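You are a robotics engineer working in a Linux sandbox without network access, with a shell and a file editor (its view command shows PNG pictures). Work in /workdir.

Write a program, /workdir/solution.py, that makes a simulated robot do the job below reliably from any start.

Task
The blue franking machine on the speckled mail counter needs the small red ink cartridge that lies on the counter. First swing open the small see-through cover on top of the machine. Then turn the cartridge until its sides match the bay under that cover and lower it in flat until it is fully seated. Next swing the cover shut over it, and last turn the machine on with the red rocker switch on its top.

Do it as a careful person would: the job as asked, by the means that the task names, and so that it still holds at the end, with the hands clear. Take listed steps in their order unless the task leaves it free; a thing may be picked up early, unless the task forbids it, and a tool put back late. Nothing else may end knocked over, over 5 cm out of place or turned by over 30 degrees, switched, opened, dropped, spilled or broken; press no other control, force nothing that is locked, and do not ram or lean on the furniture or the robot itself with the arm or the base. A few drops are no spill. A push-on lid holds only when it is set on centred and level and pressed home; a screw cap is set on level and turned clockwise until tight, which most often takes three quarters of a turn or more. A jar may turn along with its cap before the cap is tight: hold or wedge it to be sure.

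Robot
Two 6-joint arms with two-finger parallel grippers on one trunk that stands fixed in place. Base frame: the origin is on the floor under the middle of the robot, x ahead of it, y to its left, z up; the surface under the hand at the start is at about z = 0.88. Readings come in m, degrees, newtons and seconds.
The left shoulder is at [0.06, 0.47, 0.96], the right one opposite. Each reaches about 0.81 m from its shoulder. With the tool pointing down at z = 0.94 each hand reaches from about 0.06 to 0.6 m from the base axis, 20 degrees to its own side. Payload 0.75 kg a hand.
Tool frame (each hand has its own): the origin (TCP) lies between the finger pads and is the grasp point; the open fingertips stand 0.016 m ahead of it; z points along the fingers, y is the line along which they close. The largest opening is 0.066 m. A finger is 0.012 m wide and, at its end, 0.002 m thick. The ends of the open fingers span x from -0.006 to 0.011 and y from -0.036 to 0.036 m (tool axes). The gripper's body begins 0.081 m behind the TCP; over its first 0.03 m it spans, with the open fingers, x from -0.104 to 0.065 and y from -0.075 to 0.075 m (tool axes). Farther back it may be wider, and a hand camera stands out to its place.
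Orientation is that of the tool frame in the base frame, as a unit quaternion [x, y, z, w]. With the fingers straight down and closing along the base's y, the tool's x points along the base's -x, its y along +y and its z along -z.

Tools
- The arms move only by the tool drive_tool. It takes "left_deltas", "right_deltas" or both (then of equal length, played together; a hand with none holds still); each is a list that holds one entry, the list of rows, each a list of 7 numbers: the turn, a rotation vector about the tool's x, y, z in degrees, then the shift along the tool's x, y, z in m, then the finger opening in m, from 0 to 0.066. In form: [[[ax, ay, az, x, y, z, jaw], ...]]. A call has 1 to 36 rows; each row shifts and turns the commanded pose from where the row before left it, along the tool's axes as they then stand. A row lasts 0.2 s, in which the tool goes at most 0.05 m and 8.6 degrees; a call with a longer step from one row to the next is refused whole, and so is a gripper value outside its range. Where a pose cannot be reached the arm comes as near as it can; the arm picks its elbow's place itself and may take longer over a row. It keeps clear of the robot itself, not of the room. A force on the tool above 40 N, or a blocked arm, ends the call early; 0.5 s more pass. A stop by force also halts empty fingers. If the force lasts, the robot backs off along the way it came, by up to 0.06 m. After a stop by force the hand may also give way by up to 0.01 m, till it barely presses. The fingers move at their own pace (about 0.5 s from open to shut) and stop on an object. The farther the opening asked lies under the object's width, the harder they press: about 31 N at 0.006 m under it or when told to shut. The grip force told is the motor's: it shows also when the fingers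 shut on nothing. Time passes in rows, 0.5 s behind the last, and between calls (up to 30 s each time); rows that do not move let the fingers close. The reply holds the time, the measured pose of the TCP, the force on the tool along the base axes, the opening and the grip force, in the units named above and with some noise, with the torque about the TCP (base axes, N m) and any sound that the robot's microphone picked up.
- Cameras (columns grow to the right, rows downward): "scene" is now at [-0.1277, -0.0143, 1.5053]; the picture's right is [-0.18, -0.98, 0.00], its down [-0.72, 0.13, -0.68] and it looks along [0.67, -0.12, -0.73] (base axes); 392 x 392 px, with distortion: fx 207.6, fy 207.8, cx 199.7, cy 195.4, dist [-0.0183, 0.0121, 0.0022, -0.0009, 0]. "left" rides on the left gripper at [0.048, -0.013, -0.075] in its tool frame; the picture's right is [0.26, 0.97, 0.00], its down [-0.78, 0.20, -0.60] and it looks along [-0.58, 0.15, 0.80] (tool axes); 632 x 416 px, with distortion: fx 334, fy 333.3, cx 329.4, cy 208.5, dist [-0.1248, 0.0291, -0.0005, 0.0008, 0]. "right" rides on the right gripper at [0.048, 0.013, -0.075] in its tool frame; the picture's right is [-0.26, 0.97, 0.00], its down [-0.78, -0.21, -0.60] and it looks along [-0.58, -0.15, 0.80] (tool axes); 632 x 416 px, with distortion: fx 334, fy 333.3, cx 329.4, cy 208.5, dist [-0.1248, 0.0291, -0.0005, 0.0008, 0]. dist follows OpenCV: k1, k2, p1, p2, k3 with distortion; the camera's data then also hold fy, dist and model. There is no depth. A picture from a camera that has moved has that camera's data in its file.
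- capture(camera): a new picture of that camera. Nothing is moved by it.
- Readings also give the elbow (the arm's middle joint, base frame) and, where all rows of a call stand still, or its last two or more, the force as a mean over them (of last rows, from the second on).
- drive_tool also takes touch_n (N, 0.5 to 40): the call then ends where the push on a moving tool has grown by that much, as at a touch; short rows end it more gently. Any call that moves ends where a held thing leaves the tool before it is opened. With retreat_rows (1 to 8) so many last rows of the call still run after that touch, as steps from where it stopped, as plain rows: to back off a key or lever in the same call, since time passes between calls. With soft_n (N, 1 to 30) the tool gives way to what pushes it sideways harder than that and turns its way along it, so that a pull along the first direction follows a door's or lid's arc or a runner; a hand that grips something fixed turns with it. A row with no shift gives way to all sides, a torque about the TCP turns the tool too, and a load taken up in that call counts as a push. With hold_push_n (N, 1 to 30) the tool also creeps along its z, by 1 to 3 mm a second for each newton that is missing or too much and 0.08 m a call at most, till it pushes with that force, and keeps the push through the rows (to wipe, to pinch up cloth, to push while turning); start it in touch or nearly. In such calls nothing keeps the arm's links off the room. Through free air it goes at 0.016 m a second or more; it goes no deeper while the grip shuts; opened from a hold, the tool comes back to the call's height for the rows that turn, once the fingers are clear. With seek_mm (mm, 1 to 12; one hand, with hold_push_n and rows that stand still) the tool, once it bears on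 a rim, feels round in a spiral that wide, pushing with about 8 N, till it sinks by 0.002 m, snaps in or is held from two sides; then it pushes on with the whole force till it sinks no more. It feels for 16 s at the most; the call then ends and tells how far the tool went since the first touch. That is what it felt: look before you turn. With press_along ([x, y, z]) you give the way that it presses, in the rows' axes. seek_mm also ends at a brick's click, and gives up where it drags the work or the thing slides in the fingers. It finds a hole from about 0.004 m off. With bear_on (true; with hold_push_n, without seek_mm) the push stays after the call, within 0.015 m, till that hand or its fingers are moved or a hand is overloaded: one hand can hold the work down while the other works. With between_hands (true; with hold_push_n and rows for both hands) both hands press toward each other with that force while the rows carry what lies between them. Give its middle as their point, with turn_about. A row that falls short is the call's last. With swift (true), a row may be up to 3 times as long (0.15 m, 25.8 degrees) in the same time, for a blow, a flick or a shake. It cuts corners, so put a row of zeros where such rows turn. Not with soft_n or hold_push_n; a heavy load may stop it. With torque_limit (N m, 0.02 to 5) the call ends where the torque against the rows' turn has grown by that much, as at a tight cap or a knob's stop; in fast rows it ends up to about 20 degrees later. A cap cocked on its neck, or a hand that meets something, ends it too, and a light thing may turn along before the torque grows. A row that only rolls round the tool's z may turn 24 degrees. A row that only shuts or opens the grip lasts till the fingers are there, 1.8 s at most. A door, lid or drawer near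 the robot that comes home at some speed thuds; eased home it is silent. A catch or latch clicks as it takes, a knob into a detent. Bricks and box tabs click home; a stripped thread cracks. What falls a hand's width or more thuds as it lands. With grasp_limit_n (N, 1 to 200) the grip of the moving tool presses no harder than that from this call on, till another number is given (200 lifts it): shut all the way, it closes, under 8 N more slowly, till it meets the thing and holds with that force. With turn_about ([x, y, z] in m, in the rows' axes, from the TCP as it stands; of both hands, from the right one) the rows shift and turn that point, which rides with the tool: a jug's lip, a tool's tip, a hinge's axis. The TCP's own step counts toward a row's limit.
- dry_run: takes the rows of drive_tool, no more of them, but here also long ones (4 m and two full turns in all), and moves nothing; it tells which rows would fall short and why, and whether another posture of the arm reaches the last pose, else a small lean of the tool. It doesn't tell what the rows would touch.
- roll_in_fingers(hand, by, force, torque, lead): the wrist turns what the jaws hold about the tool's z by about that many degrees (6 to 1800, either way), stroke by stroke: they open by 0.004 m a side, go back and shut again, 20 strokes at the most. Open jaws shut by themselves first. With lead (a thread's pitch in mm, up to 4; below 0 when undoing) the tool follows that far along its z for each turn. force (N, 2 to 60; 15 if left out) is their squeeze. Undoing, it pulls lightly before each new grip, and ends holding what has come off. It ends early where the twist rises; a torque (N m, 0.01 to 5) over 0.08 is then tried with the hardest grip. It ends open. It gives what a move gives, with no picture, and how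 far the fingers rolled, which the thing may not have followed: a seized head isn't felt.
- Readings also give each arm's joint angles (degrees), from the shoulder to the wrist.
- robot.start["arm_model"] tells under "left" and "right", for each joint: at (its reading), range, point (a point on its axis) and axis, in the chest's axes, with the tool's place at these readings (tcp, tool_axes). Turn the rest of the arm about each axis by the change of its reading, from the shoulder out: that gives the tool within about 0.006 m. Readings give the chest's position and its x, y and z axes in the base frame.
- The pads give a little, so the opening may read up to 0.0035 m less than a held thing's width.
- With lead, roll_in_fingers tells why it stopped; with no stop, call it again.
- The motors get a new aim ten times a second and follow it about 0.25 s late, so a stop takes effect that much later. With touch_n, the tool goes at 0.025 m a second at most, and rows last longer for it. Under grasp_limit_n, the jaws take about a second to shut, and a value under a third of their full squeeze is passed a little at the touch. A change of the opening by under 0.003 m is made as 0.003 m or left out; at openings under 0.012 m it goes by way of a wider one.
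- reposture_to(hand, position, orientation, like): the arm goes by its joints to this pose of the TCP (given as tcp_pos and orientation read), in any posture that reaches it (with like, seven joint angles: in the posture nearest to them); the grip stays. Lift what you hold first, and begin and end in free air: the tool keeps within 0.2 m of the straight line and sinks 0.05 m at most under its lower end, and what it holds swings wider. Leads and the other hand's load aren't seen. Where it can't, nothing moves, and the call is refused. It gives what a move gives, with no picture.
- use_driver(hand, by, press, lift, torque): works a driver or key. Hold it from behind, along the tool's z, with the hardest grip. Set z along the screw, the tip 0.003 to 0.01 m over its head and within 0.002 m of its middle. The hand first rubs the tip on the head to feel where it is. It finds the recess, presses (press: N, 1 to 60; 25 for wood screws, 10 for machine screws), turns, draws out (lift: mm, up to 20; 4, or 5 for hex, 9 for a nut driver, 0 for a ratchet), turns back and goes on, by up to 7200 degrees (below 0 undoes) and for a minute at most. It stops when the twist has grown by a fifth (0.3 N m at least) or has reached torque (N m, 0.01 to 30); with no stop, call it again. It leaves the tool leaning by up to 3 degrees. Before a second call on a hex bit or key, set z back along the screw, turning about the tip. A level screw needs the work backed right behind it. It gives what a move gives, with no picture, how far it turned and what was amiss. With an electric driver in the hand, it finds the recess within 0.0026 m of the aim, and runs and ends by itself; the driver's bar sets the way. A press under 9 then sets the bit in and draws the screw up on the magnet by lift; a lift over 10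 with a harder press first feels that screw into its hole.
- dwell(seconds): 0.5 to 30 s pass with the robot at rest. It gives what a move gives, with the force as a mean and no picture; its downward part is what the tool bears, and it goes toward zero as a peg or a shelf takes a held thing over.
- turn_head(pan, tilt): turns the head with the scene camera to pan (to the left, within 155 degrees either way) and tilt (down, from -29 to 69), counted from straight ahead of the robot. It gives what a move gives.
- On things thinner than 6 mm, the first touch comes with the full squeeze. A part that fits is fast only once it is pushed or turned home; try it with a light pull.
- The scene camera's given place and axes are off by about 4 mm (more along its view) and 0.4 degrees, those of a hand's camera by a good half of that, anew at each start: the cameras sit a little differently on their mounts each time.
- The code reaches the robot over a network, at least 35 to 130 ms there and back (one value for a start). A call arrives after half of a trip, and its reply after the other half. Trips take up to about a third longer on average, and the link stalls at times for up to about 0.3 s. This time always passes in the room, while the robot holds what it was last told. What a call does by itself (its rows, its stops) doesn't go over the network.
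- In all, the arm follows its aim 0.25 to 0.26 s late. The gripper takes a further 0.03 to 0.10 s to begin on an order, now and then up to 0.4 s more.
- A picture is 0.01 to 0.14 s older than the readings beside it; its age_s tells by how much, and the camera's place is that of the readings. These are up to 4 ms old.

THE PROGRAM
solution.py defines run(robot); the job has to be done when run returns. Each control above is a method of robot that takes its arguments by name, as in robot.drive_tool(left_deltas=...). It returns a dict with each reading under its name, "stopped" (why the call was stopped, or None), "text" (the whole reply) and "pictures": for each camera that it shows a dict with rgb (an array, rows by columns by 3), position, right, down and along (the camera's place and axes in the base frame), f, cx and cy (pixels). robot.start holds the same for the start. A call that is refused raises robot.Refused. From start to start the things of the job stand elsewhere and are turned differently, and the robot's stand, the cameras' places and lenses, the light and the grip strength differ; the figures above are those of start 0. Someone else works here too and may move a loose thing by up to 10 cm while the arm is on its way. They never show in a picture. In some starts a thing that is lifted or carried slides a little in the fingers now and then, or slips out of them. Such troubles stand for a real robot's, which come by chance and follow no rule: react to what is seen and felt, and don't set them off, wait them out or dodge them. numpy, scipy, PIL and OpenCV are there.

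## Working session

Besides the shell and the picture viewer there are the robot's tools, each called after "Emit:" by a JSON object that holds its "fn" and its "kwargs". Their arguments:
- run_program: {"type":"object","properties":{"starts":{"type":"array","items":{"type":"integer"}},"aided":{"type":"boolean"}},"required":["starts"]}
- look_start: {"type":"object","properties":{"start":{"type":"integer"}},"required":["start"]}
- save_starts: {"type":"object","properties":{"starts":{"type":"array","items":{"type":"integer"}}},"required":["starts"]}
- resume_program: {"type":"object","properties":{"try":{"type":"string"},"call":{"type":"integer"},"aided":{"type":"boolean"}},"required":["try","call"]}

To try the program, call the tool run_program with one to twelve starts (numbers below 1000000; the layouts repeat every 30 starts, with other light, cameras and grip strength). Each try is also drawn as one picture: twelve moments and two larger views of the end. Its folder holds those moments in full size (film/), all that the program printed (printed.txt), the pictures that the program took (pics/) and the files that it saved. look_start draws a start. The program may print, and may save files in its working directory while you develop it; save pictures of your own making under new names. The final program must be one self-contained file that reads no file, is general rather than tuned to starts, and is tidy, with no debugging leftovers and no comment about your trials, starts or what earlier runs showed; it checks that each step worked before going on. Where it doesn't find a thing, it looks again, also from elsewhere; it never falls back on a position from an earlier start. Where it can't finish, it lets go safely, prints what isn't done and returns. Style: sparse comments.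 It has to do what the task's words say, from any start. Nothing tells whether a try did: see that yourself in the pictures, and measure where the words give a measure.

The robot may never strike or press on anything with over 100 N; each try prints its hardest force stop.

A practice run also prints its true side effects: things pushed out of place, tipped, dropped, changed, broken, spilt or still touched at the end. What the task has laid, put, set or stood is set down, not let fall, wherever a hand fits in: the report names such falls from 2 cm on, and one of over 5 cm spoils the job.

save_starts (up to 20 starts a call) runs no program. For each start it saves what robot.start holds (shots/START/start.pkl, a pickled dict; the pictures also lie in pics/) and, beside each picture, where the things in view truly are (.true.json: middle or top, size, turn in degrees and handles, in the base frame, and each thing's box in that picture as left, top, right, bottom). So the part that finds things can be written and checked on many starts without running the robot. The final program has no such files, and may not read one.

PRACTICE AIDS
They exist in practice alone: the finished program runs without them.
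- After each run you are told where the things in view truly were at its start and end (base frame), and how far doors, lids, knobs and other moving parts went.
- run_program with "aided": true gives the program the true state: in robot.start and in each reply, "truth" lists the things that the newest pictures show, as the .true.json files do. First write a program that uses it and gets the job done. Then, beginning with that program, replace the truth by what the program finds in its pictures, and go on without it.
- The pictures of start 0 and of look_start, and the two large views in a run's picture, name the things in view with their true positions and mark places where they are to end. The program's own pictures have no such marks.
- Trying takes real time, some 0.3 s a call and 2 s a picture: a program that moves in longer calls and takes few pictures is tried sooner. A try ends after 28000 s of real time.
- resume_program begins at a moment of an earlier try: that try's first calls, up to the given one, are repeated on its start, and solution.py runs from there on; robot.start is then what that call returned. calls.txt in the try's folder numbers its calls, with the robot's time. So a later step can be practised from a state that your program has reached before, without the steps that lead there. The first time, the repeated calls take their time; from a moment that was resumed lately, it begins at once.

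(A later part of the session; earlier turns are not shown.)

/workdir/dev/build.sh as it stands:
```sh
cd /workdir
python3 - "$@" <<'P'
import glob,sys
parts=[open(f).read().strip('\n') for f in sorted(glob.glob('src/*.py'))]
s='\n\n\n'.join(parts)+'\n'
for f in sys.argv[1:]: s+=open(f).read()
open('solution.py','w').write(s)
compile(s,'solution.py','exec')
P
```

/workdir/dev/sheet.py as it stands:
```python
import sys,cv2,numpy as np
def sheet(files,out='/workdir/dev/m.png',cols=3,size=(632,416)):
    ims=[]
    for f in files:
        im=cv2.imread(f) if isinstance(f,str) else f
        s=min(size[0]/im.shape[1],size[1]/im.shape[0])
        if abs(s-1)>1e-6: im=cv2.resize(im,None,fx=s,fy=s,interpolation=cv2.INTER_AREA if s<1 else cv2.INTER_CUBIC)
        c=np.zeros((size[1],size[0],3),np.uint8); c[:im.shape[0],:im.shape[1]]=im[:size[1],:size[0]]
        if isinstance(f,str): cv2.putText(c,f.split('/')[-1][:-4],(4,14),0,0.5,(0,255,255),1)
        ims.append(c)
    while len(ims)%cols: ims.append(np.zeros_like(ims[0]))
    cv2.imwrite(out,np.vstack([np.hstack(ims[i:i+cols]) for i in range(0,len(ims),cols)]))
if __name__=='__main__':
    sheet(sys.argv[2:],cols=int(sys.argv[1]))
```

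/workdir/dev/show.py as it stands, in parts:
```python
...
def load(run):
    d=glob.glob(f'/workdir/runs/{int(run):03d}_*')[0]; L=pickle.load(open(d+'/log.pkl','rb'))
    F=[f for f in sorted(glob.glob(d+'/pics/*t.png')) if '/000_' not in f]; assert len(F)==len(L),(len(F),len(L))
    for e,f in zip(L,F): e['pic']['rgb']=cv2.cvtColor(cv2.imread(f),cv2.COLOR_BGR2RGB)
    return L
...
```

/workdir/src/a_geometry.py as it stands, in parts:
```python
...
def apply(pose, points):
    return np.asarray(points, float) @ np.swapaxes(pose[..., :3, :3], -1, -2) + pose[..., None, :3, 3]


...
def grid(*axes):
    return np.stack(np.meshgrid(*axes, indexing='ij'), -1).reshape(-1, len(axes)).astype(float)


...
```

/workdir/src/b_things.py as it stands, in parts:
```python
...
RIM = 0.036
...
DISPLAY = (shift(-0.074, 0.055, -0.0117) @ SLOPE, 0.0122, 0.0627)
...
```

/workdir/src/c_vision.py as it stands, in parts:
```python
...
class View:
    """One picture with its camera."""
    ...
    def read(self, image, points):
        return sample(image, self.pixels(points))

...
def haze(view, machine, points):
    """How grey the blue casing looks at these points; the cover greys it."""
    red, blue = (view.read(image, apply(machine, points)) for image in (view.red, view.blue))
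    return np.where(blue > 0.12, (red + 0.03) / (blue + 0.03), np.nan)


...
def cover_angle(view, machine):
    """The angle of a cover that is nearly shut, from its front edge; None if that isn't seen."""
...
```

```bash
cd /workdir && cat dev/log.py dev/show.py
```

```text
import pickle, time, sys, traceback, zlib
np.set_printoptions(precision=1, suppress=True, linewidth=200)
LOG = []
class Spy:
    def __init__(self, robot):
        self.r = robot; self.start = robot.start; self.Refused = robot.Refused; self.n = 0; self.t = 0; self.truth = {}
    def __getattr__(self, name):
        def call(**kw):
            try: out = getattr(self.r, name)(**kw)
            except self.Refused as e:
                P('!! refused', name, str(e)[:200]); raise
            self.n += 1; self.t = out.get('time', self.t)
            if out.get('stopped'): P('!! stopped', name, out['stopped'])
            for line in out['text'].split('\n'):
                if name != 'capture' and not any(line.startswith(k) for k in ('time', 'left', 'right', 'chest', 'head')): P('..', line[:200])
            for t in out.get('truth') or []: self.truth[t['name']] = t
            self.out = out
            return out
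        return call
SPY = None
def P(*a):
    line = ' '.join(map(str, (f'{SPY.n:3d} {SPY.t:4.0f}',) + a)); open('trace.txt', 'a').write(line + '\n')
    if '##' in line or '!!' in line: print(line[:170])
def tr(key, field='now'): return next((t.get(field) for t in SPY.out.get('truth') or [] if key in t['name']), None)
def where(): return '<'.join([f.name for f in traceback.extract_stack()[::-1] if f.name not in ('where', 'wrapped', '<genexpr>', '<lambda>', 'sight_machine', 'see_cartridge') and not f.name.startswith('log_')][:2]).split('<run')[0]
def six(m): return f'{m[:3]} {m[3:] * 1e3}'
def wrap(owner, name):
    def deco(f):
        orig = getattr(owner, name) if owner else globals()[name]
        def wrapped(*a, **k): return f(orig, *a, **k)
        if owner: setattr(owner, name, wrapped)
        else: globals()[name] = wrapped
    return deco
@wrap(Trouble, '__init__')
def log_(orig, self, *a): P('## TROUBLE', *a, '@', where())
@wrap(Arm, 'capture')
def log_(orig, self):
    v = orig(self); pic = dict(SPY.out['pictures'][self.name]); 
    LOG.append(dict(n=SPY.n, tag=where(), pic=pic, truth=SPY.out.get('truth'), mount=self.mount, arm=self.name, camera=self.camera(), fits=[])); return v
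@wrap(None, 'fit_machine')
def log_(orig, view, prior, spread, search):
    f = orig(view, prior, spread, search); LOG[-1]['fits'].append(('machine', prior, spread, f.pose, f.matches))
    P(f'M[{len(LOG) - 1}]', f.matches, 'sur %.1f' % f.surprise, six(between(prior, f.pose)), 'cov', tr('cover'), 'sw', tr('switch'), where()); return f
@wrap(None, 'fit_cartridge')
def log_(orig, view, starts, prior, spread, **k):
    f = orig(view, starts, prior, spread, **k); LOG[-1]['fits'].append(('cart', prior, spread, f.pose, f.share, starts[-1], starts, k))
    P(f'C[{len(LOG) - 1}]', '%.2f' % f.share, 'sur %.1f' % f.surprise, six(between(prior, f.pose)), where()); return f
@wrap(Job, 'see_cartridge')
def log_(orig, self, arm, view, starts):
    ok = orig(self, arm, view, starts)
    if ok: c = self.cartridge; P('   cart', arm.name, c[:3, 3] * 1e3, 'yaw %.1f up %.2f' % (np.degrees(np.arctan2(c[1, 1], c[0, 1])), c[2, 2]), 'true', tr('cartridge', 'centre'), tr('cartridge', 'yaw'))
    return ok
def pitch_head(T): return 'pitch %.0f head %.0f cam %s' % (np.degrees(np.arccos(-T[2, 2])), np.degrees(np.arctan2(T[1, 2], T[0, 2])), 'top' if T[2, 0] > 0 else 'low')
@wrap(Job, 'pick')
def log_(orig, self, arm, grip):
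    P('PICK', arm.name, pitch_head(self.cartridge @ grip), 'span %.3f' % span(grip), arm.joints_for(self.cartridge @ grip)); orig(self, arm, grip); P('   width', arm.width)
@wrap(Job, 'set_down')
def log_(orig, self, arm, place):
    P('SET', place[:3, 3] * 1e3, 'up %.1f' % place[2, 2], pitch_head(place @ inv(self.held)), arm.joints_for(place @ inv(self.held))); orig(self, arm, place); P('   set off', (self.cartridge - place)[:3, 3] * 1e3)
@wrap(Job, 'stance')
def log_(orig, self, *a):
    arm, run = orig(self, *a); P('STANCE', a[-1], arm.name, pitch_head(run[0])); return arm, run
@wrap(Job, 'check_hold')
def log_(orig, self, arm, view):
    ok = orig(self, arm, view); g = inv(self.held); P('   hold', ok, 'tip', apply(g, [LOWER_TIP])[0] * 1e3, pitch_head(g), 'w', arm.width); return ok
@wrap(Arm, 'push')
def log_(orig, self, rest, point, force):
    orig(self, rest, point, force); r = self.reply
    P('push', force, 'moved', (apply(self.pose(), [point]) - apply(self.pose(rest), [point]))[0] * 1e3, 'lag', np.round(self.q - self.command, 2).tolist(), 'F', r[self.name + '_wrist_force'])
    PUSH.append((self.side, self.q, self.command, r[self.name + '_wrist_force'], r[self.name + '_torque']))
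PUSH = []
@wrap(Arm, 'trace')
def log_(orig, self, poses, step=0.008, free=True):
    orig(self, poses, step, free)
    T = np.reshape(poses, (-1, 4, 4))[-1]
    if not free: P('   trace miss', (self.pose() - T)[:3, 3] * 1e3, between(T, self.pose())[:3], where().split('<')[0])
for _n in ('cover_angle', 'bay_is_bare'):
    @wrap(None, _n)
    def log_(orig, *a):
        r = orig(*a); P('  ', orig.__name__, r); return r
@wrap(None, 'run')
def log_(orig, robot):
    global SPY
    SPY = Spy(robot)
    try: orig(SPY)
    finally:
        for e in LOG: e['pic'].pop('rgb')
        pickle.dump(LOG, open('log.pkl', 'wb')); pickle.dump(PUSH, open('push.pkl', 'wb'))
import pickle,sys,cv2,numpy as np,glob,os
sys.path.insert(0,'/workdir/dev')
from sheet import sheet
exec('\n'.join(open(f).read() for f in sorted(glob.glob('/workdir/src/*.py'))))
def load(run):
    d=glob.glob(f'/workdir/runs/{int(run):03d}_*')[0]; L=pickle.load(open(d+'/log.pkl','rb'))
    F=[f for f in sorted(glob.glob(d+'/pics/*t.png')) if '/000_' not in f]; assert len(F)==len(L),(len(F),len(L))
    for e,f in zip(L,F): e['pic']['rgb']=cv2.cvtColor(cv2.imread(f),cv2.COLOR_BGR2RGB)
    return L
def box(im,v,pose,col):
    c=grid(*[[-.5,.5]]*3)*CARTRIDGE; u=v.pixels(apply(pose,c))
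    for a,b in itertools.combinations(range(8),2):
        if (c[a]!=c[b]).sum()==1: cv2.line(im,tuple((u[a]*16).astype(int).tolist()),tuple((u[b]*16).astype(int).tolist()),col,1,cv2.LINE_AA,4)
def draw(e,i,over=True):
    im=cv2.cvtColor(e['pic']['rgb'],cv2.COLOR_RGB2BGR); v=View(e['pic'])
    for f in e['fits'][-1:] if over else []:
        if f[0]=='cart': box(im,v,f[5],(255,128,0)); box(im,v,f[3],(0,255,0))
        else:
            for u in v.pixels(apply(f[3],np.vstack([KEY_EDGES,DISPLAY_EDGES])[:,0])): cv2.circle(im,tuple(np.round(u).astype(int).tolist()),1,(0,255,0),-1)
    cv2.putText(im,f"{i} {e['tag'][:40]}",(4,16),0,0.55,(0,255,255),2); return im
if __name__=='__main__':
    c=int(sys.argv[1]); ims=[]
    for a in sys.argv[2:]:
        if ':' in a: r,a=a.split(':'); L=load(r)
        ims.append(draw(L[int(a)],a))
    sheet(ims,cols=c,size=(632,416) if c<=3 else (474,312))
```

```bash
cd /workdir && sh dev/build.sh dev/log.py && ls runs
```

```text
002_start1
004_start0
005_start0
006_start1
007_start1
```

Emit:
{"fn": "run_program", "kwargs": {"starts": [1,5], "aided": true}}

```text
start 1: the program ran to its end; ended at 163 s after 109 calls; force stops 0; side effects: none; picture: runs/008_start1/film.png
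truly, at the start (base frame, m): franker ink cover middle [0.552, -0.18, 1.058], turned to -0.0 degrees (shut 0.0, open 100.0); franker ink cartridge middle [0.263, 0.035, 0.896], turned -41.0 degrees; franker ink bay top [0.555, -0.18, 1.019], turned -90.0 degrees; tax notice middle [0.4, -0.45, 0.88], its own corners [[0.257, -0.347, 0.881], [0.265, -0.563, 0.881], [0.543, -0.553, 0.88], [0.536, -0.337, 0.88]], 100% lying open; franking machine refill key middle [0.444, -0.22, 0.991], slid to -0.0 (shut 0.0, open 0.002); franking machine priority key middle [0.444, -0.17, 0.991], slid to -0.0 (shut 0.0, open 0.002); outgoing post tray middle [0.38, -0.76, 0.905], turned -90.0 degrees; annual accounts middle [0.53, -0.76, 0.998], turned -90.0 degrees; franking machine large key middle [0.444, -0.125, 0.991], slid to -0.0 (shut 0.0, open 0.002); audit report middle [0.572, -0.76, 0.998], turned -90.0 degrees; franking machine letter key middle [0.444, -0.08, 0.991], slid to -0.0 (shut 0.0, open 0.002)
truly, at the end (base frame, m): franker ink cover middle [0.551, -0.18, 1.058], turned to -0.0 degrees (shut 0.0, open 100.0); franker ink cartridge middle [0.554, -0.179, 1.036], turned -89.0 degrees; franker ink bay top [0.555, -0.18, 1.019], turned -90.0 degrees; tax notice middle [0.4, -0.45, 0.88], its own corners [[0.257, -0.347, 0.881], [0.265, -0.563, 0.881], [0.543, -0.553, 0.88], [0.536, -0.337, 0.88]], 100% lying open; franking machine refill key middle [0.444, -0.22, 0.991], slid to -0.0 (shut 0.0, open 0.002); franking machine priority key middle [0.444, -0.17, 0.991], slid to -0.0 (shut 0.0, open 0.002); outgoing post tray middle [0.38, -0.76, 0.905], turned -90.0 degrees; annual accounts middle [0.53, -0.76, 0.998], turned -90.0 degrees; franking machine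 large key middle [0.444, -0.125, 0.991], slid to -0.0 (shut 0.0, open 0.002); audit report middle [0.572, -0.76, 0.998], turned -90.0 degrees
truly, parts that move: franker ink cover turns from 0 (shut) to 100 (open) degrees: -0 at the start, -0 to 100 on the way, -0 at the end; franking machine refill key slides from 0 (shut) to 2 (open) mm: -0 at the start, -0 to -0 on the way, -0 at the end; franking machine priority key slides from 0 (shut) to 2 (open) mm: -0 at the start, -0 to -0 on the way, -0 at the end; franking machine large key slides from 0 (shut) to 2 (open) mm: -0 at the start, -0 to -0 on the way, -0 at the end; franking machine letter key slides from 0 (shut) to 2 (open) mm: -0 at the start, -0 to -0 on the way, -0 at the end; second mail drawer slides from 0 (shut) to 390 (open) mm: 0 at the start, 0 to 0 on the way, 0 at the end; franking machine power switch turns from -12 (shut) to 12 (open) degrees: -12 at the start, -12 to 12 on the way, 12 at the end; franking machine zero key slides from 0 (shut) to 2 (open) mm: -0 at the start, -0 to -0 on the way, -0 at the end
 16   29 ## TROUBLE the cover is still over the bay @ open_cover

start 5: the program ran to its end; ended at 190 s after 107 calls; force stops 1, the hardest at 40 N; side effects: none; picture: runs/008_start5/film.png
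truly, at the start (base frame, m): franker ink cover middle [0.552, -0.18, 1.058], turned to -0.0 degrees (shut 0.0, open 100.0); franker ink cartridge middle [0.331, 0.086, 0.896], turned -167.0 degrees; franker ink bay top [0.556, -0.18, 1.019], turned -90.0 degrees; tax notice middle [0.4, -0.45, 0.88], its own corners [[0.257, -0.347, 0.881], [0.264, -0.563, 0.881], [0.543, -0.553, 0.88], [0.536, -0.338, 0.88]], 100% lying open; franking machine refill key middle [0.444, -0.22, 0.991], slid to -0.0 (shut 0.0, open 0.002); franking machine priority key middle [0.444, -0.17, 0.991], slid to -0.0 (shut 0.0, open 0.002); outgoing post tray middle [0.38, -0.76, 0.905], turned -90.0 degrees; annual accounts middle [0.53, -0.76, 0.998], turned -90.0 degrees; franking machine large key middle [0.444, -0.125, 0.991], slid to -0.0 (shut 0.0, open 0.002); audit report middle [0.572, -0.76, 0.998], turned -90.0 degrees; franking machine letter key middle [0.444, -0.08, 0.991], slid to -0.0 (shut 0.0, open 0.002)
truly, at the end (base frame, m): franker ink cover middle [0.547, -0.182, 1.058], turned to -0.0 degrees (shut 0.0, open 100.0); franker ink cartridge middle [0.55, -0.182, 1.036], turned 90.0 degrees; franker ink bay top [0.551, -0.182, 1.019], turned -91.0 degrees; tax notice middle [0.394, -0.45, 0.88], its own corners [[0.252, -0.346, 0.881], [0.257, -0.562, 0.881], [0.536, -0.555, 0.88], [0.53, -0.339, 0.88]], 100% lying open; franking machine refill key middle [0.439, -0.221, 0.991], slid to -0.0 (shut 0.0, open 0.002); franking machine priority key middle [0.44, -0.171, 0.991], slid to -0.0 (shut 0.0, open 0.002); outgoing post tray middle [0.38, -0.76, 0.905], turned -90.0 degrees; annual accounts middle [0.53, -0.76, 0.998], turned -90.0 degrees; franking machine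 large key middle [0.44, -0.126, 0.991], slid to -0.0 (shut 0.0, open 0.002); audit report middle [0.572, -0.76, 0.998], turned -90.0 degrees; franking machine letter key middle [0.441, -0.081, 0.991], slid to -0.0 (shut 0.0, open 0.002)
truly, parts that move: franker ink cover turns from 0 (shut) to 100 (open) degrees: -0 at the start, -0 to 100 on the way, -0 at the end; franking machine refill key slides from 0 (shut) to 2 (open) mm: -0 at the start, -0 to -0 on the way, -0 at the end; franking machine priority key slides from 0 (shut) to 2 (open) mm: -0 at the start, -0 to -0 on the way, -0 at the end; franking machine large key slides from 0 (shut) to 2 (open) mm: -0 at the start, -0 to -0 on the way, -0 at the end; franking machine letter key slides from 0 (shut) to 2 (open) mm: -0 at the start, -0 to -0 on the way, -0 at the end; second mail drawer slides from 0 (shut) to 390 (open) mm: 0 at the start, 0 to 0 on the way, 0 at the end; franking machine power switch turns from -12 (shut) to 12 (open) degrees: -12 at the start, -12 to 12 on the way, 12 at the end; franking machine zero key slides from 0 (shut) to 2 (open) mm: -0 at the start, -0 to -0 on the way, -0 at the end
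 64  123 !! stopped drive_tool stopped in row 4 (right hand): the force on the tool passed its limit at 40 N (the readings are from after the stop); the commanded pose is
 64  123 ## TROUBLE the right arm stopped: stopped in row 4 (right hand): the force on the tool passed its limit at 40 N (the readings are from after the stop); the comma
```

```bash
cd /workdir && cut -c1-190 runs/008_start1/trace.txt
```

```text
  5   10 M[0] 251 sur 0.5 [-1.2 -1.   0.4] [  4.7 -14.3   1.8] cov -0.0 sw -12.0 visit_machine<stance
  5   10 STANCE the cover right pitch 70 head 8 cam top
  7   13 M[1] 205 sur 0.9 [ 0.6 -0.6 -0.1] [ 2.6 -0.2  3.2] cov -0.0 sw -12.0 align<open_cover
  9   17    trace miss [0.3 0.5 1. ] [0.5 0.2 0.1] open_cover
 10   18    trace miss [-0.4 -0.6 -1.1] [ 0.2 -0.2  0.6] open_cover
 11   20 push 10 moved [ 0.4  0.  17.9] lag [-0.01, 2.04, 0.9, 0.11, -0.15, 0.28] F [0.4, -1.6, -7.0]
 12   23    trace miss [-2.2  3.1  3.9] [1.  0.4 0.7] open_cover
 16   29 M[2] 261 sur 0.2 [-0.1  0.2  0.3] [-1.3  1.2 -1.5] cov 100.0 sw -12.0 visit_machine<open_cover
 16   29    bay_is_bare False
 16   29 ## TROUBLE the cover is still over the bay @ open_cover
 18   33    trace miss [-1.9  0.   2.2] [0.2 0.2 0.1] recover
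 20   34 M[3] 261 sur 0.1 [ 0. -0.  0.] [-0.2  0.2  0.5] cov 100.0 sw -12.0 visit_machine<stance
 20   34 STANCE the cover right pitch 70 head 8 cam top
 22   37 M[4] 207 sur 0.3 [ 0.2 -0.2 -0.3] [ 1.4 -1.4  0.7] cov 100.0 sw -12.0 align<open_cover
 24   41    trace miss [ 1.6 -0.4  1.5] [-0.1  0.  -0.1] open_cover
 25   42    trace miss [-0.3  2.6  0.1] [ 0.2 -0.1 -0. ] open_cover
 26   44 push 10 moved [ 1.8 -0.3 15.9] lag [-0.01, 2.03, 0.66, 0.28, -0.36, -0.09] F [3.3, 3.2, -5.1]
 27   47    trace miss [-2.6  3.1  2.5] [0.6 0.2 0.1] open_cover
 31   54 M[5] 258 sur 0.1 [-0.2  0.1  0.4] [-0.7  1.5 -0.2] cov 100.0 sw -12.0 visit_machine<open_cover
 31   54    bay_is_bare True
 34   58 C[6] 0.96 sur 2.6 [ 3.  -0.7 -1.2] [-2.3 -6.5 10.5] survey<locate_cartridge
 34   58 C[6] 0.99 sur 4.0 [ 1.8 -0.2 -0.1] [-0.1 -0.2 -1.6] survey<locate_cartridge
 34   58    cart right [265.1  39.7 896.5] yaw 138.6 up 1.00 true [0.263, 0.035, 0.896] -41.0
 34   58 PICK right pitch 58 head 49 cam top span 0.048 [  76.9   20.5  113.1 -107.    25.5  -55.4]
 36   64 C[7] 0.93 sur 1.6 [0.2 0.1 0.5] [-3.8 -1.6  9.4] pick<load_cartridge
 36   64 C[7] 0.96 sur 3.0 [-1.5 -1.5 -0. ] [-0.1 -0.   4.1] pick<load_cartridge
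 36   64    cart right [260.6  43.1 896.5] yaw 139.3 up 1.00 true [0.263, 0.035, 0.896] -41.0
 37   67    trace miss [ 2.7 -0.1  3.3] [-0.4  0.3 -0. ] pick
 38   68    trace miss [-1.5  1.4  2.4] [0.1 0.2 0.2] settle
 39   69    trace miss [1.4 0.5 1.9] [0.1 0.1 0.1] settle
 40   70    trace miss [-0.5  1.1  2. ] [0.1 0.3 0.1] settle
 41   70    trace miss [0.5 0.  1. ] [-0.  -0.  -0.1] settle
 43   74    width 0.0469
 45   78 M[8] 202 sur 3.3 [ 0.4 -0.7  0.2] [1.6 2.8 7.3] cov 100.0 sw -12.0 align<insert
 47   80 M[9] 183 sur 0.3 [-0.   0.2  0. ] [ 0.1  0.1 -0.2] cov 100.0 sw -12.0 align<insert
 47   80 C[9] 0.80 sur 1.6 [-0.8 -0.1 -1.1] [-1.4  0.8  0.8] check_hold<insert
 47   80    hold True tip [-1.6 -0.9  4.7] pitch 57 head 2 cam top w 0.0469
 51   84 M[10] 32 sur 0.1 [ 0. -0.  0.] [-0.3  0.4  0.5] cov 100.0 sw -12.0 insert<load_cartridge
 52   84 C[11] 0.83 sur 0.3 [-0.7  0.4 -0. ] [-0.   0.2 -0.5] check_hold<insert
 52   84    hold True tip [-1.5 -1.2  5.1] pitch 58 head 2 cam top w 0.0469
 53   87    trace miss [0.5 1.1 1.5] [-0.2 -0.   0.1] insert
 58   94 M[12] 262 sur 0.4 [0.2 0.2 0.1] [-0.5  0.4 -0.8] cov 100.0 sw -12.0 visit_machine<stance
 58   94 STANCE the bay right pitch 60 head 8 cam top
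 60   96 M[13] 174 sur 1.1 [-0.   0.2 -0. ] [-0.6 -0.3  0.7] cov 100.0 sw -12.0 align<look_into_bay
 60   96 C[13] 1.00 sur 0.1 [-0.2  0.3  0.7] [ 0.1  1.3 -0.9] look_into_bay<seat
 62   98 M[14] 262 sur 0.5 [ 0. -0.  0.] [ 0.7  0.3 -0.7] cov 100.0 sw -12.0 visit_machine<stance
 62   98 STANCE the cover right pitch 45 head 8 cam top
 64  100 M[15] 238 sur 0.7 [-0.2 -0.  -0.4] [ 0.3 -1.   0.9] cov 100.0 sw -12.0 align<shut_cover
 66  101 M[16] 237 sur 0.1 [0. 0. 0.] [0.3 0.3 0. ] cov 100.0 sw -12.0 align<shut_cover
 73  114    trace miss [1.2 2.4 3.4] [-0.1 -0.1  0.2] shut_cover
 78  119    trace miss [1.4 1.2 3.7] [ 0.   0.4 -0.3] shut_cover
 79  121 push -8 moved [-0.1  0.1 -0.7] lag [-0.12, -0.48, -0.11, -0.24, -0.57, -0.4] F [-5.4, -4.9, 4.4]
 80  123 push -13 moved [ 0. -1. -1.] lag [-0.08, -0.84, -0.45, -0.68, -0.59, 0.02] F [1.3, 0.6, 11.7]
 81  124 .. heard: click
 81  124 push -18 moved [-0.1 -1.5 -3.2] lag [-0.04, -1.02, -0.78, -1.02, -0.58, 0.29] F [7.2, 6.9, 21.6]
 85  130 M[17] 262 sur 0.1 [0.1 0.1 0.4] [-1.   0.8 -1.5] cov -0.0 sw -12.0 visit_machine<shut_cover
 85  130    cover_angle 0.25
 87  131 M[18] 262 sur 0.2 [ 0.1 -0.1  0. ] [ 0.1 -0.1  0.3] cov -0.0 sw -12.0 visit_machine<stance
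 87  131 STANCE the switch right pitch 48 head 8 cam top
 89  133 M[19] 103 sur 0.4 [-0.2 -0.1 -0.3] [ 1.6 -0.9  1.2] cov -0.0 sw -12.0 align<switch_on
 91  135 M[20] 108 sur 0.3 [-0.   0.1 -0. ] [-0.2  0.3 -0.4] cov -0.0 sw -12.0 align<switch_on
 98  142 M[21] 67 sur 0.1 [0. 0. 0.] [ 0.2 -0.1  0.5] cov -0.0 sw None switch_on
103  147    trace miss [0.6 1.2 4.5] [ 0.2  0.5 -0.4] switch_on
104  148 .. heard: click
104  148 push -5 moved [ 1.2 -1.3 -3.1] lag [-0.03, 0.08, 0.23, -0.89, -0.46, 0.63] F [2.1, 0.9, 6.8]
108  155 M[22] 262 sur 0.1 [0.2 0.1 0.3] [-1.5  0.6 -0.2] cov -0.0 sw 12.0 visit_machine<switch_on
```

```bash
cd /workdir && cut -c1-260 runs/008_start5/trace.txt
```

```text
  5   10 M[0] 252 sur 1.1 [-2.2 -2.   3.2] [ 5.8 -4.5  7.3] cov -0.0 sw -12.0 visit_machine<stance
  5   10 STANCE the cover right pitch 70 head 8 cam top
  7   13 M[1] 213 sur 0.4 [ 0.3 -0.5 -0.2] [ 1.6 -0.2  1.6] cov -0.0 sw -12.0 align<open_cover
  9   17    trace miss [-0.2 -0.   1.6] [ 0.  -0.2 -0.2] open_cover
 10   18    trace miss [ 0.  -0.5 -1. ] [-0.2 -0.3  0.7] open_cover
 11   20 push 10 moved [ 1.1 -0.7 15. ] lag [0.13, 2.13, 0.89, 0.35, -0.19, -0.15] F [0.2, 1.9, -6.9]
 12   24    trace miss [-2.6  2.6  3. ] [ 0.5 -0.   0.4] open_cover
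 16   29 M[2] 260 sur 0.1 [-0.2  0.1  0.4] [-0.7  1.2  0. ] cov 100.0 sw -12.0 visit_machine<open_cover
 16   29    bay_is_bare True
 21   41 C[3] 0.91 sur 1.9 [ 0.2  2.8 -0.5] [5.5 2.7 8.9] survey<locate_cartridge
 21   41 C[3] 0.91 sur 0.8 [-2.   0.5 -0.3] [ 0.2  0.1 -4.5] survey<locate_cartridge
 21   41    cart left [324.4  86.4 896.6] yaw -170.4 up 1.00 true [0.331, 0.086, 0.896] -167.0
 21   41 PICK left pitch 0 head -179 cam low span 0.040 [  56.    25.    84.7   -1.4   68.9 -115. ]
 23   50 C[4] 0.59 sur 12.0 [-10.6  -4.6   2.1] [ 1.1 -6.  24.4] pick<restage
 23   50 C[4] 0.56 sur 2.9 [ 0.8 -0.1  0.2] [-0.4 -0.5  4.3] pick<restage
 23   50    cart left [329.5  87.2 896.6] yaw -168.3 up 1.00 true [0.331, 0.086, 0.896] -167.0
 24   53    trace miss [ 0.1 -0.4 -0.9] [ 0.1 -0.1  0.1] pick
 26   56    width 0.0389
 26   56 SET [291.3   0.  896.5] up 1.0 pitch 0 head 90 cam low [ 63.6  36.   65.1  -0.7  77.8 151.8]
 29   66 C[5] 0.77 sur 2.1 [-1.5 -0.6 -0.6] [-1.   2.  -4.9] check_hold<set_down
 29   66    hold True tip [1.  3.9 4. ] pitch 2 head 113 cam low w 0.0389
 31   69    trace miss [ 0.2 -0.7  1.8] [0.4 0.1 0.5] set_down
 32   70    trace miss [ 0.7 -2.   6.7] [ 0.5  0.9 -0.2] set_down
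 33   71    trace miss [-0.  -0.1 -0.1] [-0.1  0.1 -0.1] set_down
 35   75    set off [ 0.9 -2.4 -3.4]
 38   84 C[6] 0.73 sur 1.1 [-0.2  0.3 -1.1] [ 1.1 -4.5  6.8] survey<locate_cartridge
 38   84 C[6] 0.69 sur 3.7 [ 1.9  0.2 -0.5] [ 0.2 -0.1 -2.1] survey<locate_cartridge
 38   84    cart right [288.2  -0.2 896.5] yaw 92.3 up 1.00 true [0.296, -0.004, 0.896] 92.0
 38   84 PICK right pitch 50 head 2 cam top span 0.048 [ 82.5  31.4  88.7 -57.8  62.6 -73.5]
 40   89 C[7] 0.80 sur 1.4 [-1.1 -0.6 -1.2] [-2.9 -0.8  9. ] pick<load_cartridge
 40   89 C[7] 0.81 sur 2.8 [-0.2 -2.1  0. ] [ 0.1 -0.   8.3] pick<load_cartridge
 40   89    cart right [289.1  -4.8 896.7] yaw 90.7 up 1.00 true [0.296, -0.004, 0.896] 92.0
 42   91 C[8] 0.77 sur 1.7 [ 2.3 -1.5 -0.6] [-3.4 -0.8  9.2] pick<load_cartridge
 42   91 C[8] 0.77 sur 0.2 [ 0.1 -0.   0. ] [ 0.1 -0.   0.5] pick<load_cartridge
 42   91    cart right [288.5  -4.9 896.6] yaw 90.7 up 1.00 true [0.296, -0.004, 0.896] 92.0
 43   94    trace miss [-0.7  1.1 -1. ] [-0.2 -0.   0.4] pick
 44   94    trace miss [-0.3  0.9 -1.4] [-0.1  0.1 -0.5] settle
 45   95    trace miss [-1.   0.2 -2.4] [-0.2 -0.3 -0.1] settle
 46   96    trace miss [-0.7  0.3 -2.2] [-0.1 -0.2 -0. ] settle
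 47   97    trace miss [ 0.5  0.4 -1.7] [-0.   0.3 -0.3] settle
 49  101    width 0.0467
 51  104 M[9] 194 sur 5.8 [ 0.7  1.  -1.2] [-6.  -3.7 -0.7] cov 100.0 sw -12.0 align<insert
 53  105 M[10] 198 sur 0.9 [-0.1  0.2  0. ] [-0.1  0.2  0.3] cov 100.0 sw -12.0 align<insert
 53  105 C[10] 0.87 sur 0.9 [-0.5  1.7 -0.6] [ 0.3  0.7 -1.9] check_hold<insert
 53  105    hold True tip [-3.6 -0.8  7.3] pitch 52 head 1 cam top w 0.0467
 59  111 M[11] 61 sur 0.5 [-0.2  0.1  0. ] [ 0.2 -0.3  0.6] cov 100.0 sw -12.0 insert<load_cartridge
 60  111 C[12] 0.84 sur 0.1 [-0.3  0.3 -0.2] [-0.2 -0.   0. ] check_hold<insert
 60  111    hold True tip [-3.4 -0.9  7.3] pitch 52 head 2 cam top w 0.0467
 62  115    trace miss [ 0.8 -0.5 -0.7] [-0.2  0.1 -0.1] insert
 64  123 !! stopped drive_tool stopped in row 4 (right hand): the force on the tool passed its limit at 40 N (the readings are from after the stop); the commanded pose is now the measured one
 64  123 .. stops so far: 1, the hardest at 40 N
 64  123 .. stopped in row 4 (right hand): the force on the tool passed its limit at 40 N (the readings are from after the stop); the commanded pose is now the measured one
 64  123 ## TROUBLE the right arm stopped: stopped in row 4 (right hand): the force on the tool passed its limit at 40 N (the readings are from after the stop); the commanded pose is now the measured one @ send<follow
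 65  123 .. stops so far: 1, the hardest at 40 N
 66  129 .. stops so far: 1, the hardest at 40 N
 67  132 .. stops so far: 1, the hardest at 40 N
 67  132    trace miss [ 0.2 -1.2  1.7] [ 0.5  0.1 -0.1] recover
 68  133 .. stops so far: 1, the hardest at 40 N
 69  133 M[13] 263 sur 0.2 [-0.   0.1 -0.7] [-3.9 -2.8 -0.2] cov 100.0 sw -12.0 visit_machine<stance
 69  133 STANCE the bay right pitch 60 head 14 cam top
 70  135 .. stops so far: 1, the hardest at 40 N
 71  135 M[14] 187 sur 0.4 [-0.  -0.  -0.1] [-0.1 -0.2  0.8] cov 100.0 sw -12.0 align<look_into_bay
 71  135 C[14] 1.00 sur 0.1 [0.1 1.1 0.4] [ 0.7  0.8 -0.9] look_into_bay<seat
 72  137 .. stops so far: 1, the hardest at 40 N
 73  137 M[15] 261 sur 0.3 [-0.   0.   0.1] [ 0.3  0.2 -0.7] cov 100.0 sw -12.0 visit_machine<stance
 73  137 STANCE the cover right pitch 45 head 8 cam top
 74  139 .. stops so far: 1, the hardest at 40 N
 75  139 M[16] 237 sur 0.2 [0.  0.1 0.1] [-0.3  0.8  0.4] cov 100.0 sw -12.0 align<shut_cover
 76  141 .. stops so far: 1, the hardest at 40 N
 77  144 .. stops so far: 1, the hardest at 40 N
 78  149 .. stops so far: 1, the hardest at 40 N
 78  149    trace miss [ 0.  -0.2  1.3] [-0.2  0.3  0.4] shut_cover
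 79  150 .. stops so far: 1, the hardest at 40 N
 80  151 .. stops so far: 1, the hardest at 40 N
 81  152 .. stops so far: 1, the hardest at 40 N
 82  153 .. stops so far: 1, the hardest at 40 N
 83  154 .. stops so far: 1, the hardest at 40 N
 84  156 .. stops so far: 1, the hardest at 40 N
 84  156    trace miss [2.5 0.3 3.6] [-0.1  0.6  0.2] shut_cover
 85  158 .. heard: click
 85  158 .. stops so far: 1, the hardest at 40 N
 85  158 push -8 moved [ 0.1 -1.2 -3.1] lag [0.13, -0.15, -0.18, -0.37, -0.07, 0.19] F [-4.7, -4.7, 4.9]
 86  159 .. stops so far: 1, the hardest at 40 N
 87  161 .. stops so far: 1, the hardest at 40 N
 88  162 .. stops so far: 1, the hardest at 40 N
 89  162 M[17] 260 sur 0.0 [-0.1  0.  -0. ] [ 0.2 -0.9 -0.3] cov -0.0 sw -12.0 visit_machine<shut_cover
 89  162    cover_angle 0.25
 90  164 .. stops so far: 1, the hardest at 40 N
 91  164 M[18] 262 sur 0.1 [ 0.1 -0.   0.1] [-0.1  0.6  0. ] cov -0.0 sw -12.0 visit_machine<stance
 91  164 STANCE the switch right pitch 45 head 8 cam top
 92  166 .. stops so far: 1, the hardest at 40 N
 93  166 M[19] 113 sur 0.2 [-0.   0.1  0. ] [ 0.9 -0.2  0.3] cov -0.0 sw -12.0 align<switch_on
 94  168 .. stops so far: 1, the hardest at 40 N
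 95  170 .. stops so far: 1, the hardest at 40 N
 96  171 .. stops so far: 1, the hardest at 40 N
 97  172 .. stops so far: 1, the hardest at 40 N
 98  172 .. stops so far: 1, the hardest at 40 N
 99  173 .. stops so far: 1, the hardest at 40 N
100  173 M[20] 64 sur 0.0 [-0.   0.1  0.1] [ 0.2 -0.3 -0.1] cov -0.0 sw None switch_on
101  175 .. heard: click
101  175 .. stops so far: 1, the hardest at 40 N
101  175    trace miss [ 1.9 -0.9  1.4] [-0.3  0.6  0.1] switch_on
102  177 .. stops so far: 1, the hardest at 40 N
102  177 push -5 moved [ 1.6 -4.1 -0.9] lag [-0.04, 0.03, -0.49, -0.65, 0.07, 0.0] F [-8.4, -11.5, 2.6]
103  179 .. stops so far: 1, the hardest at 40 N
104  180 .. stops so far: 1, the hardest at 40 N
105  183 .. stops so far: 1, the hardest at 40 N
106  183 M[21] 260 sur 0.0 [ 0. -0.  0.] [-0.7  0.4  0.1] cov -0.0 sw 12.0 visit_machine<switch_on
107  190 .. stops so far: 1, the hardest at 40 N
```

```bash
cd /workdir && sed -n 58,70p runs/008_start5/calls.txt | cut -c1-200; ls runs/008_start5 runs/008_start5/film; rm -f dev/m.png; python3 dev/show.py 2 8:9 2>&1 | tail -2
```

```text
58 111.3 s drive_tool
59 111.4 s capture
60 111.6 s capture
61 112.7 s drive_tool
62 115.2 s drive_tool
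63 121.2 s drive_tool
64 122.6 s drive_tool
65 123.4 s reposture_to
66 129.4 s drive_tool
67 131.6 s drive_tool
68 133.1 s drive_tool
69 133.2 s capture
70 135.1 s drive_tool
runs/008_start5:
calls.txt
film
film.png
log.pkl
pics
printed.txt
push.pkl
solution.py
trace.txt

runs/008_start5/film:
00_0s.png
01_9s.png
02_26s.png
03_37s.png
04_56s.png
05_80s.png
06_94s.png
07_115s.png
08_129s.png
09_149s.png
10_175s.png
11_190s.png
```

View /workdir/runs/008_start5/film.png

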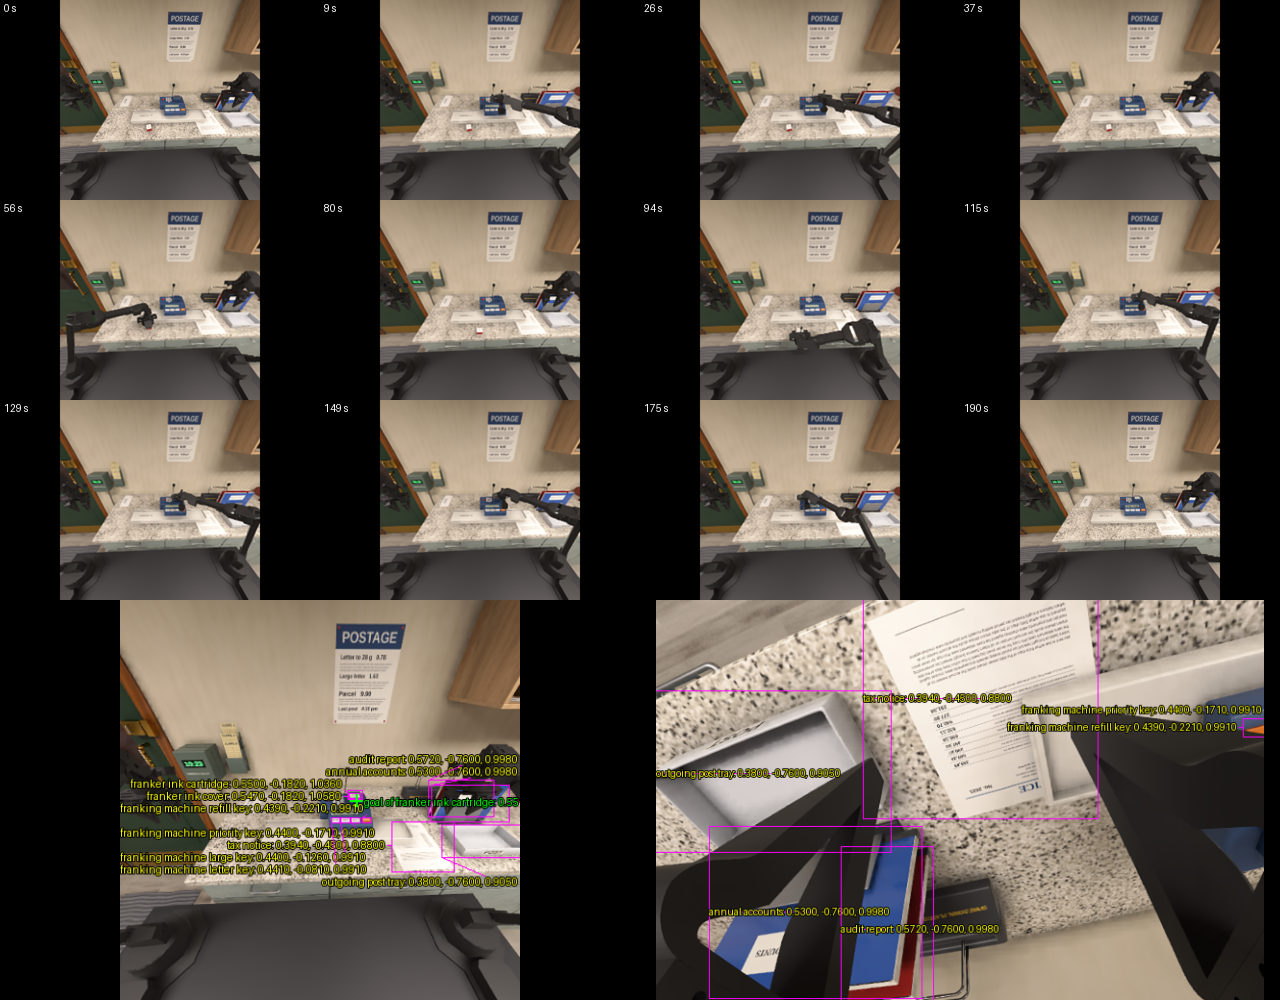

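```bash
cd /workdir && python3 - <<'P'
s=open('dev/show.py').read()
s=s.replace("""    d=glob.glob(f'/workdir/runs/{int(run):03d}_*')[0];""","""    run,_,st=str(run).partition('.')
    d=glob.glob(f'/workdir/runs/{int(run):03d}_start{st or "*"}')[0];""")
open('dev/show.py','w').write(s)
s=open('dev/log.py').read()
s=s.replace("('time', 'left', 'right', 'chest', 'head')","('time', 'left', 'right', 'chest', 'head', 'stop')")
open('dev/log.py','w').write(s)
P
rm -f dev/m.png; python3 dev/show.py 2 8.1:2 17 22 10
```

```text
(no output)
```

View /workdir/dev/m.png

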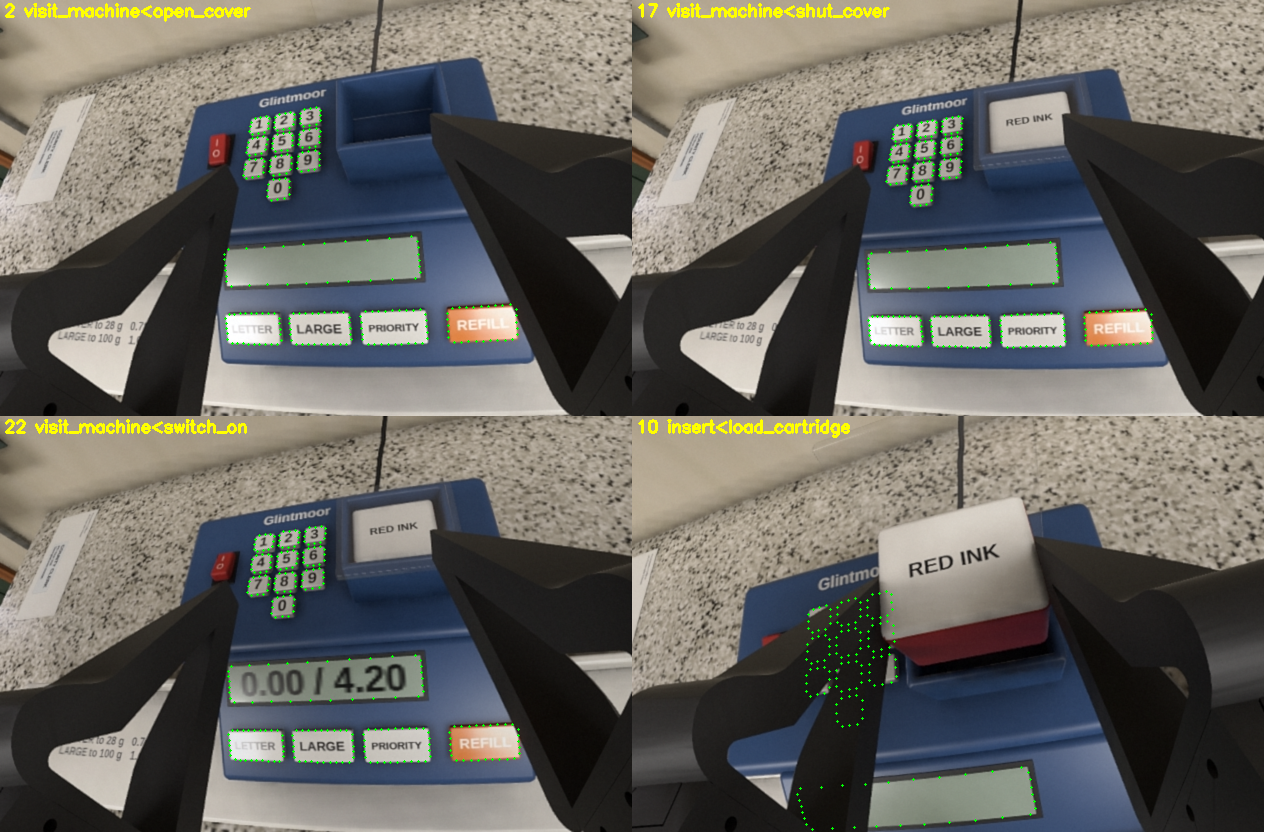

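```bash
cd /workdir && cat > dev/t6.py <<'P'
from show import *
import sys
def stat(v,m):
    h=lambda p: np.nanmedian(haze(v,m,p))
    ys=np.linspace(-0.02,0.02,9)
    rim=h(grid([-0.025,0.025],ys,[RIM-0.001])); wall=h(grid([-0.027],ys,[0.004,0.009])); back=h(grid([0.023],ys,[0.024,0.028,0.032])); up=h(grid([-0.027],ys,[0.026,0.03]))
    d=v.read(v.green,apply(m@DISPLAY[0],grid(np.linspace(-0.009,0.009,13),np.linspace(-0.058,0.058,80),[0])))
    d=d.reshape(13,80); light=ndimage.maximum_filter(d,(13,9))
    return 'rim %.2f wall %.2f back %.2f up %.2f'%(rim,wall,back,up), cover_angle(v,m), 'ink %.2f'%np.mean(d<0.7*light)
for r in sys.argv[1:]:
    L=load(r)
    for i,e in enumerate(L):
        if e['tag'].startswith('visit') and e['fits']:
            f=e['fits'][0]
            t={x['name']:x.get('now') for x in e['truth'] or []}
            print(r,i,e['tag'][14:],t.get('franker ink cover'),t.get('franking machine power switch'),*stat(View(e['pic']),f[3]))
P
cd dev && python3 t6.py 7.1 8.1 8.5
```

```text
8.1 0 stance -0.0 -12.0 rim 0.62 wall 0.39 back 0.63 up 0.58 0.75 ink 0.00
8.1 2 open_cover 100.0 -12.0 rim 0.49 wall 0.38 back 0.40 up 0.41 8.5 ink 0.00
8.1 3 stance 100.0 -12.0 rim 0.48 wall 0.39 back 0.40 up 0.41 8.5 ink 0.00
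8.1 5 open_cover 100.0 -12.0 rim 0.49 wall 0.39 back 0.41 up 0.42 8.5 ink 0.00
8.1 12 stance 100.0 -12.0 rim 0.51 wall 0.39 back 0.87 up 0.42 8.5 ink 0.00
8.1 14 stance 100.0 -12.0 rim 0.51 wall 0.39 back 0.86 up 0.41 8.75 ink 0.00
8.1 17 shut_cover -0.0 -12.0 rim 0.63 wall 0.39 back 0.89 up 0.54 0.25 ink 0.00
8.1 18 stance -0.0 -12.0 rim 0.63 wall 0.38 back 0.90 up 0.57 0.5 ink 0.00
8.1 22 switch_on -0.0 12.0 rim 0.63 wall 0.38 back 0.89 up 0.54 0.5 ink 0.34
8.5 0 stance -0.0 -12.0 rim 0.64 wall 0.41 back 0.63 up 0.61 0.5 ink 0.00
8.5 2 open_cover 100.0 -12.0 rim 0.51 wall 0.41 back 0.42 up 0.43 8.25 ink 0.00
8.5 13 stance 100.0 -12.0 rim 0.52 wall 0.41 back 0.87 up 0.42 8.75 ink 0.00
8.5 15 stance 100.0 -12.0 rim 0.52 wall 0.41 back 0.87 up 0.43 8.75 ink 0.00
8.5 17 shut_cover -0.0 -12.0 rim 0.64 wall 0.41 back 0.90 up 0.59 0.25 ink 0.00
8.5 18 stance -0.0 -12.0 rim 0.64 wall 0.40 back 0.90 up 0.59 0.25 ink 0.00
8.5 21 switch_on -0.0 12.0 rim 0.65 wall 0.41 back 0.90 up 0.55 0.25 ink 0.33
```

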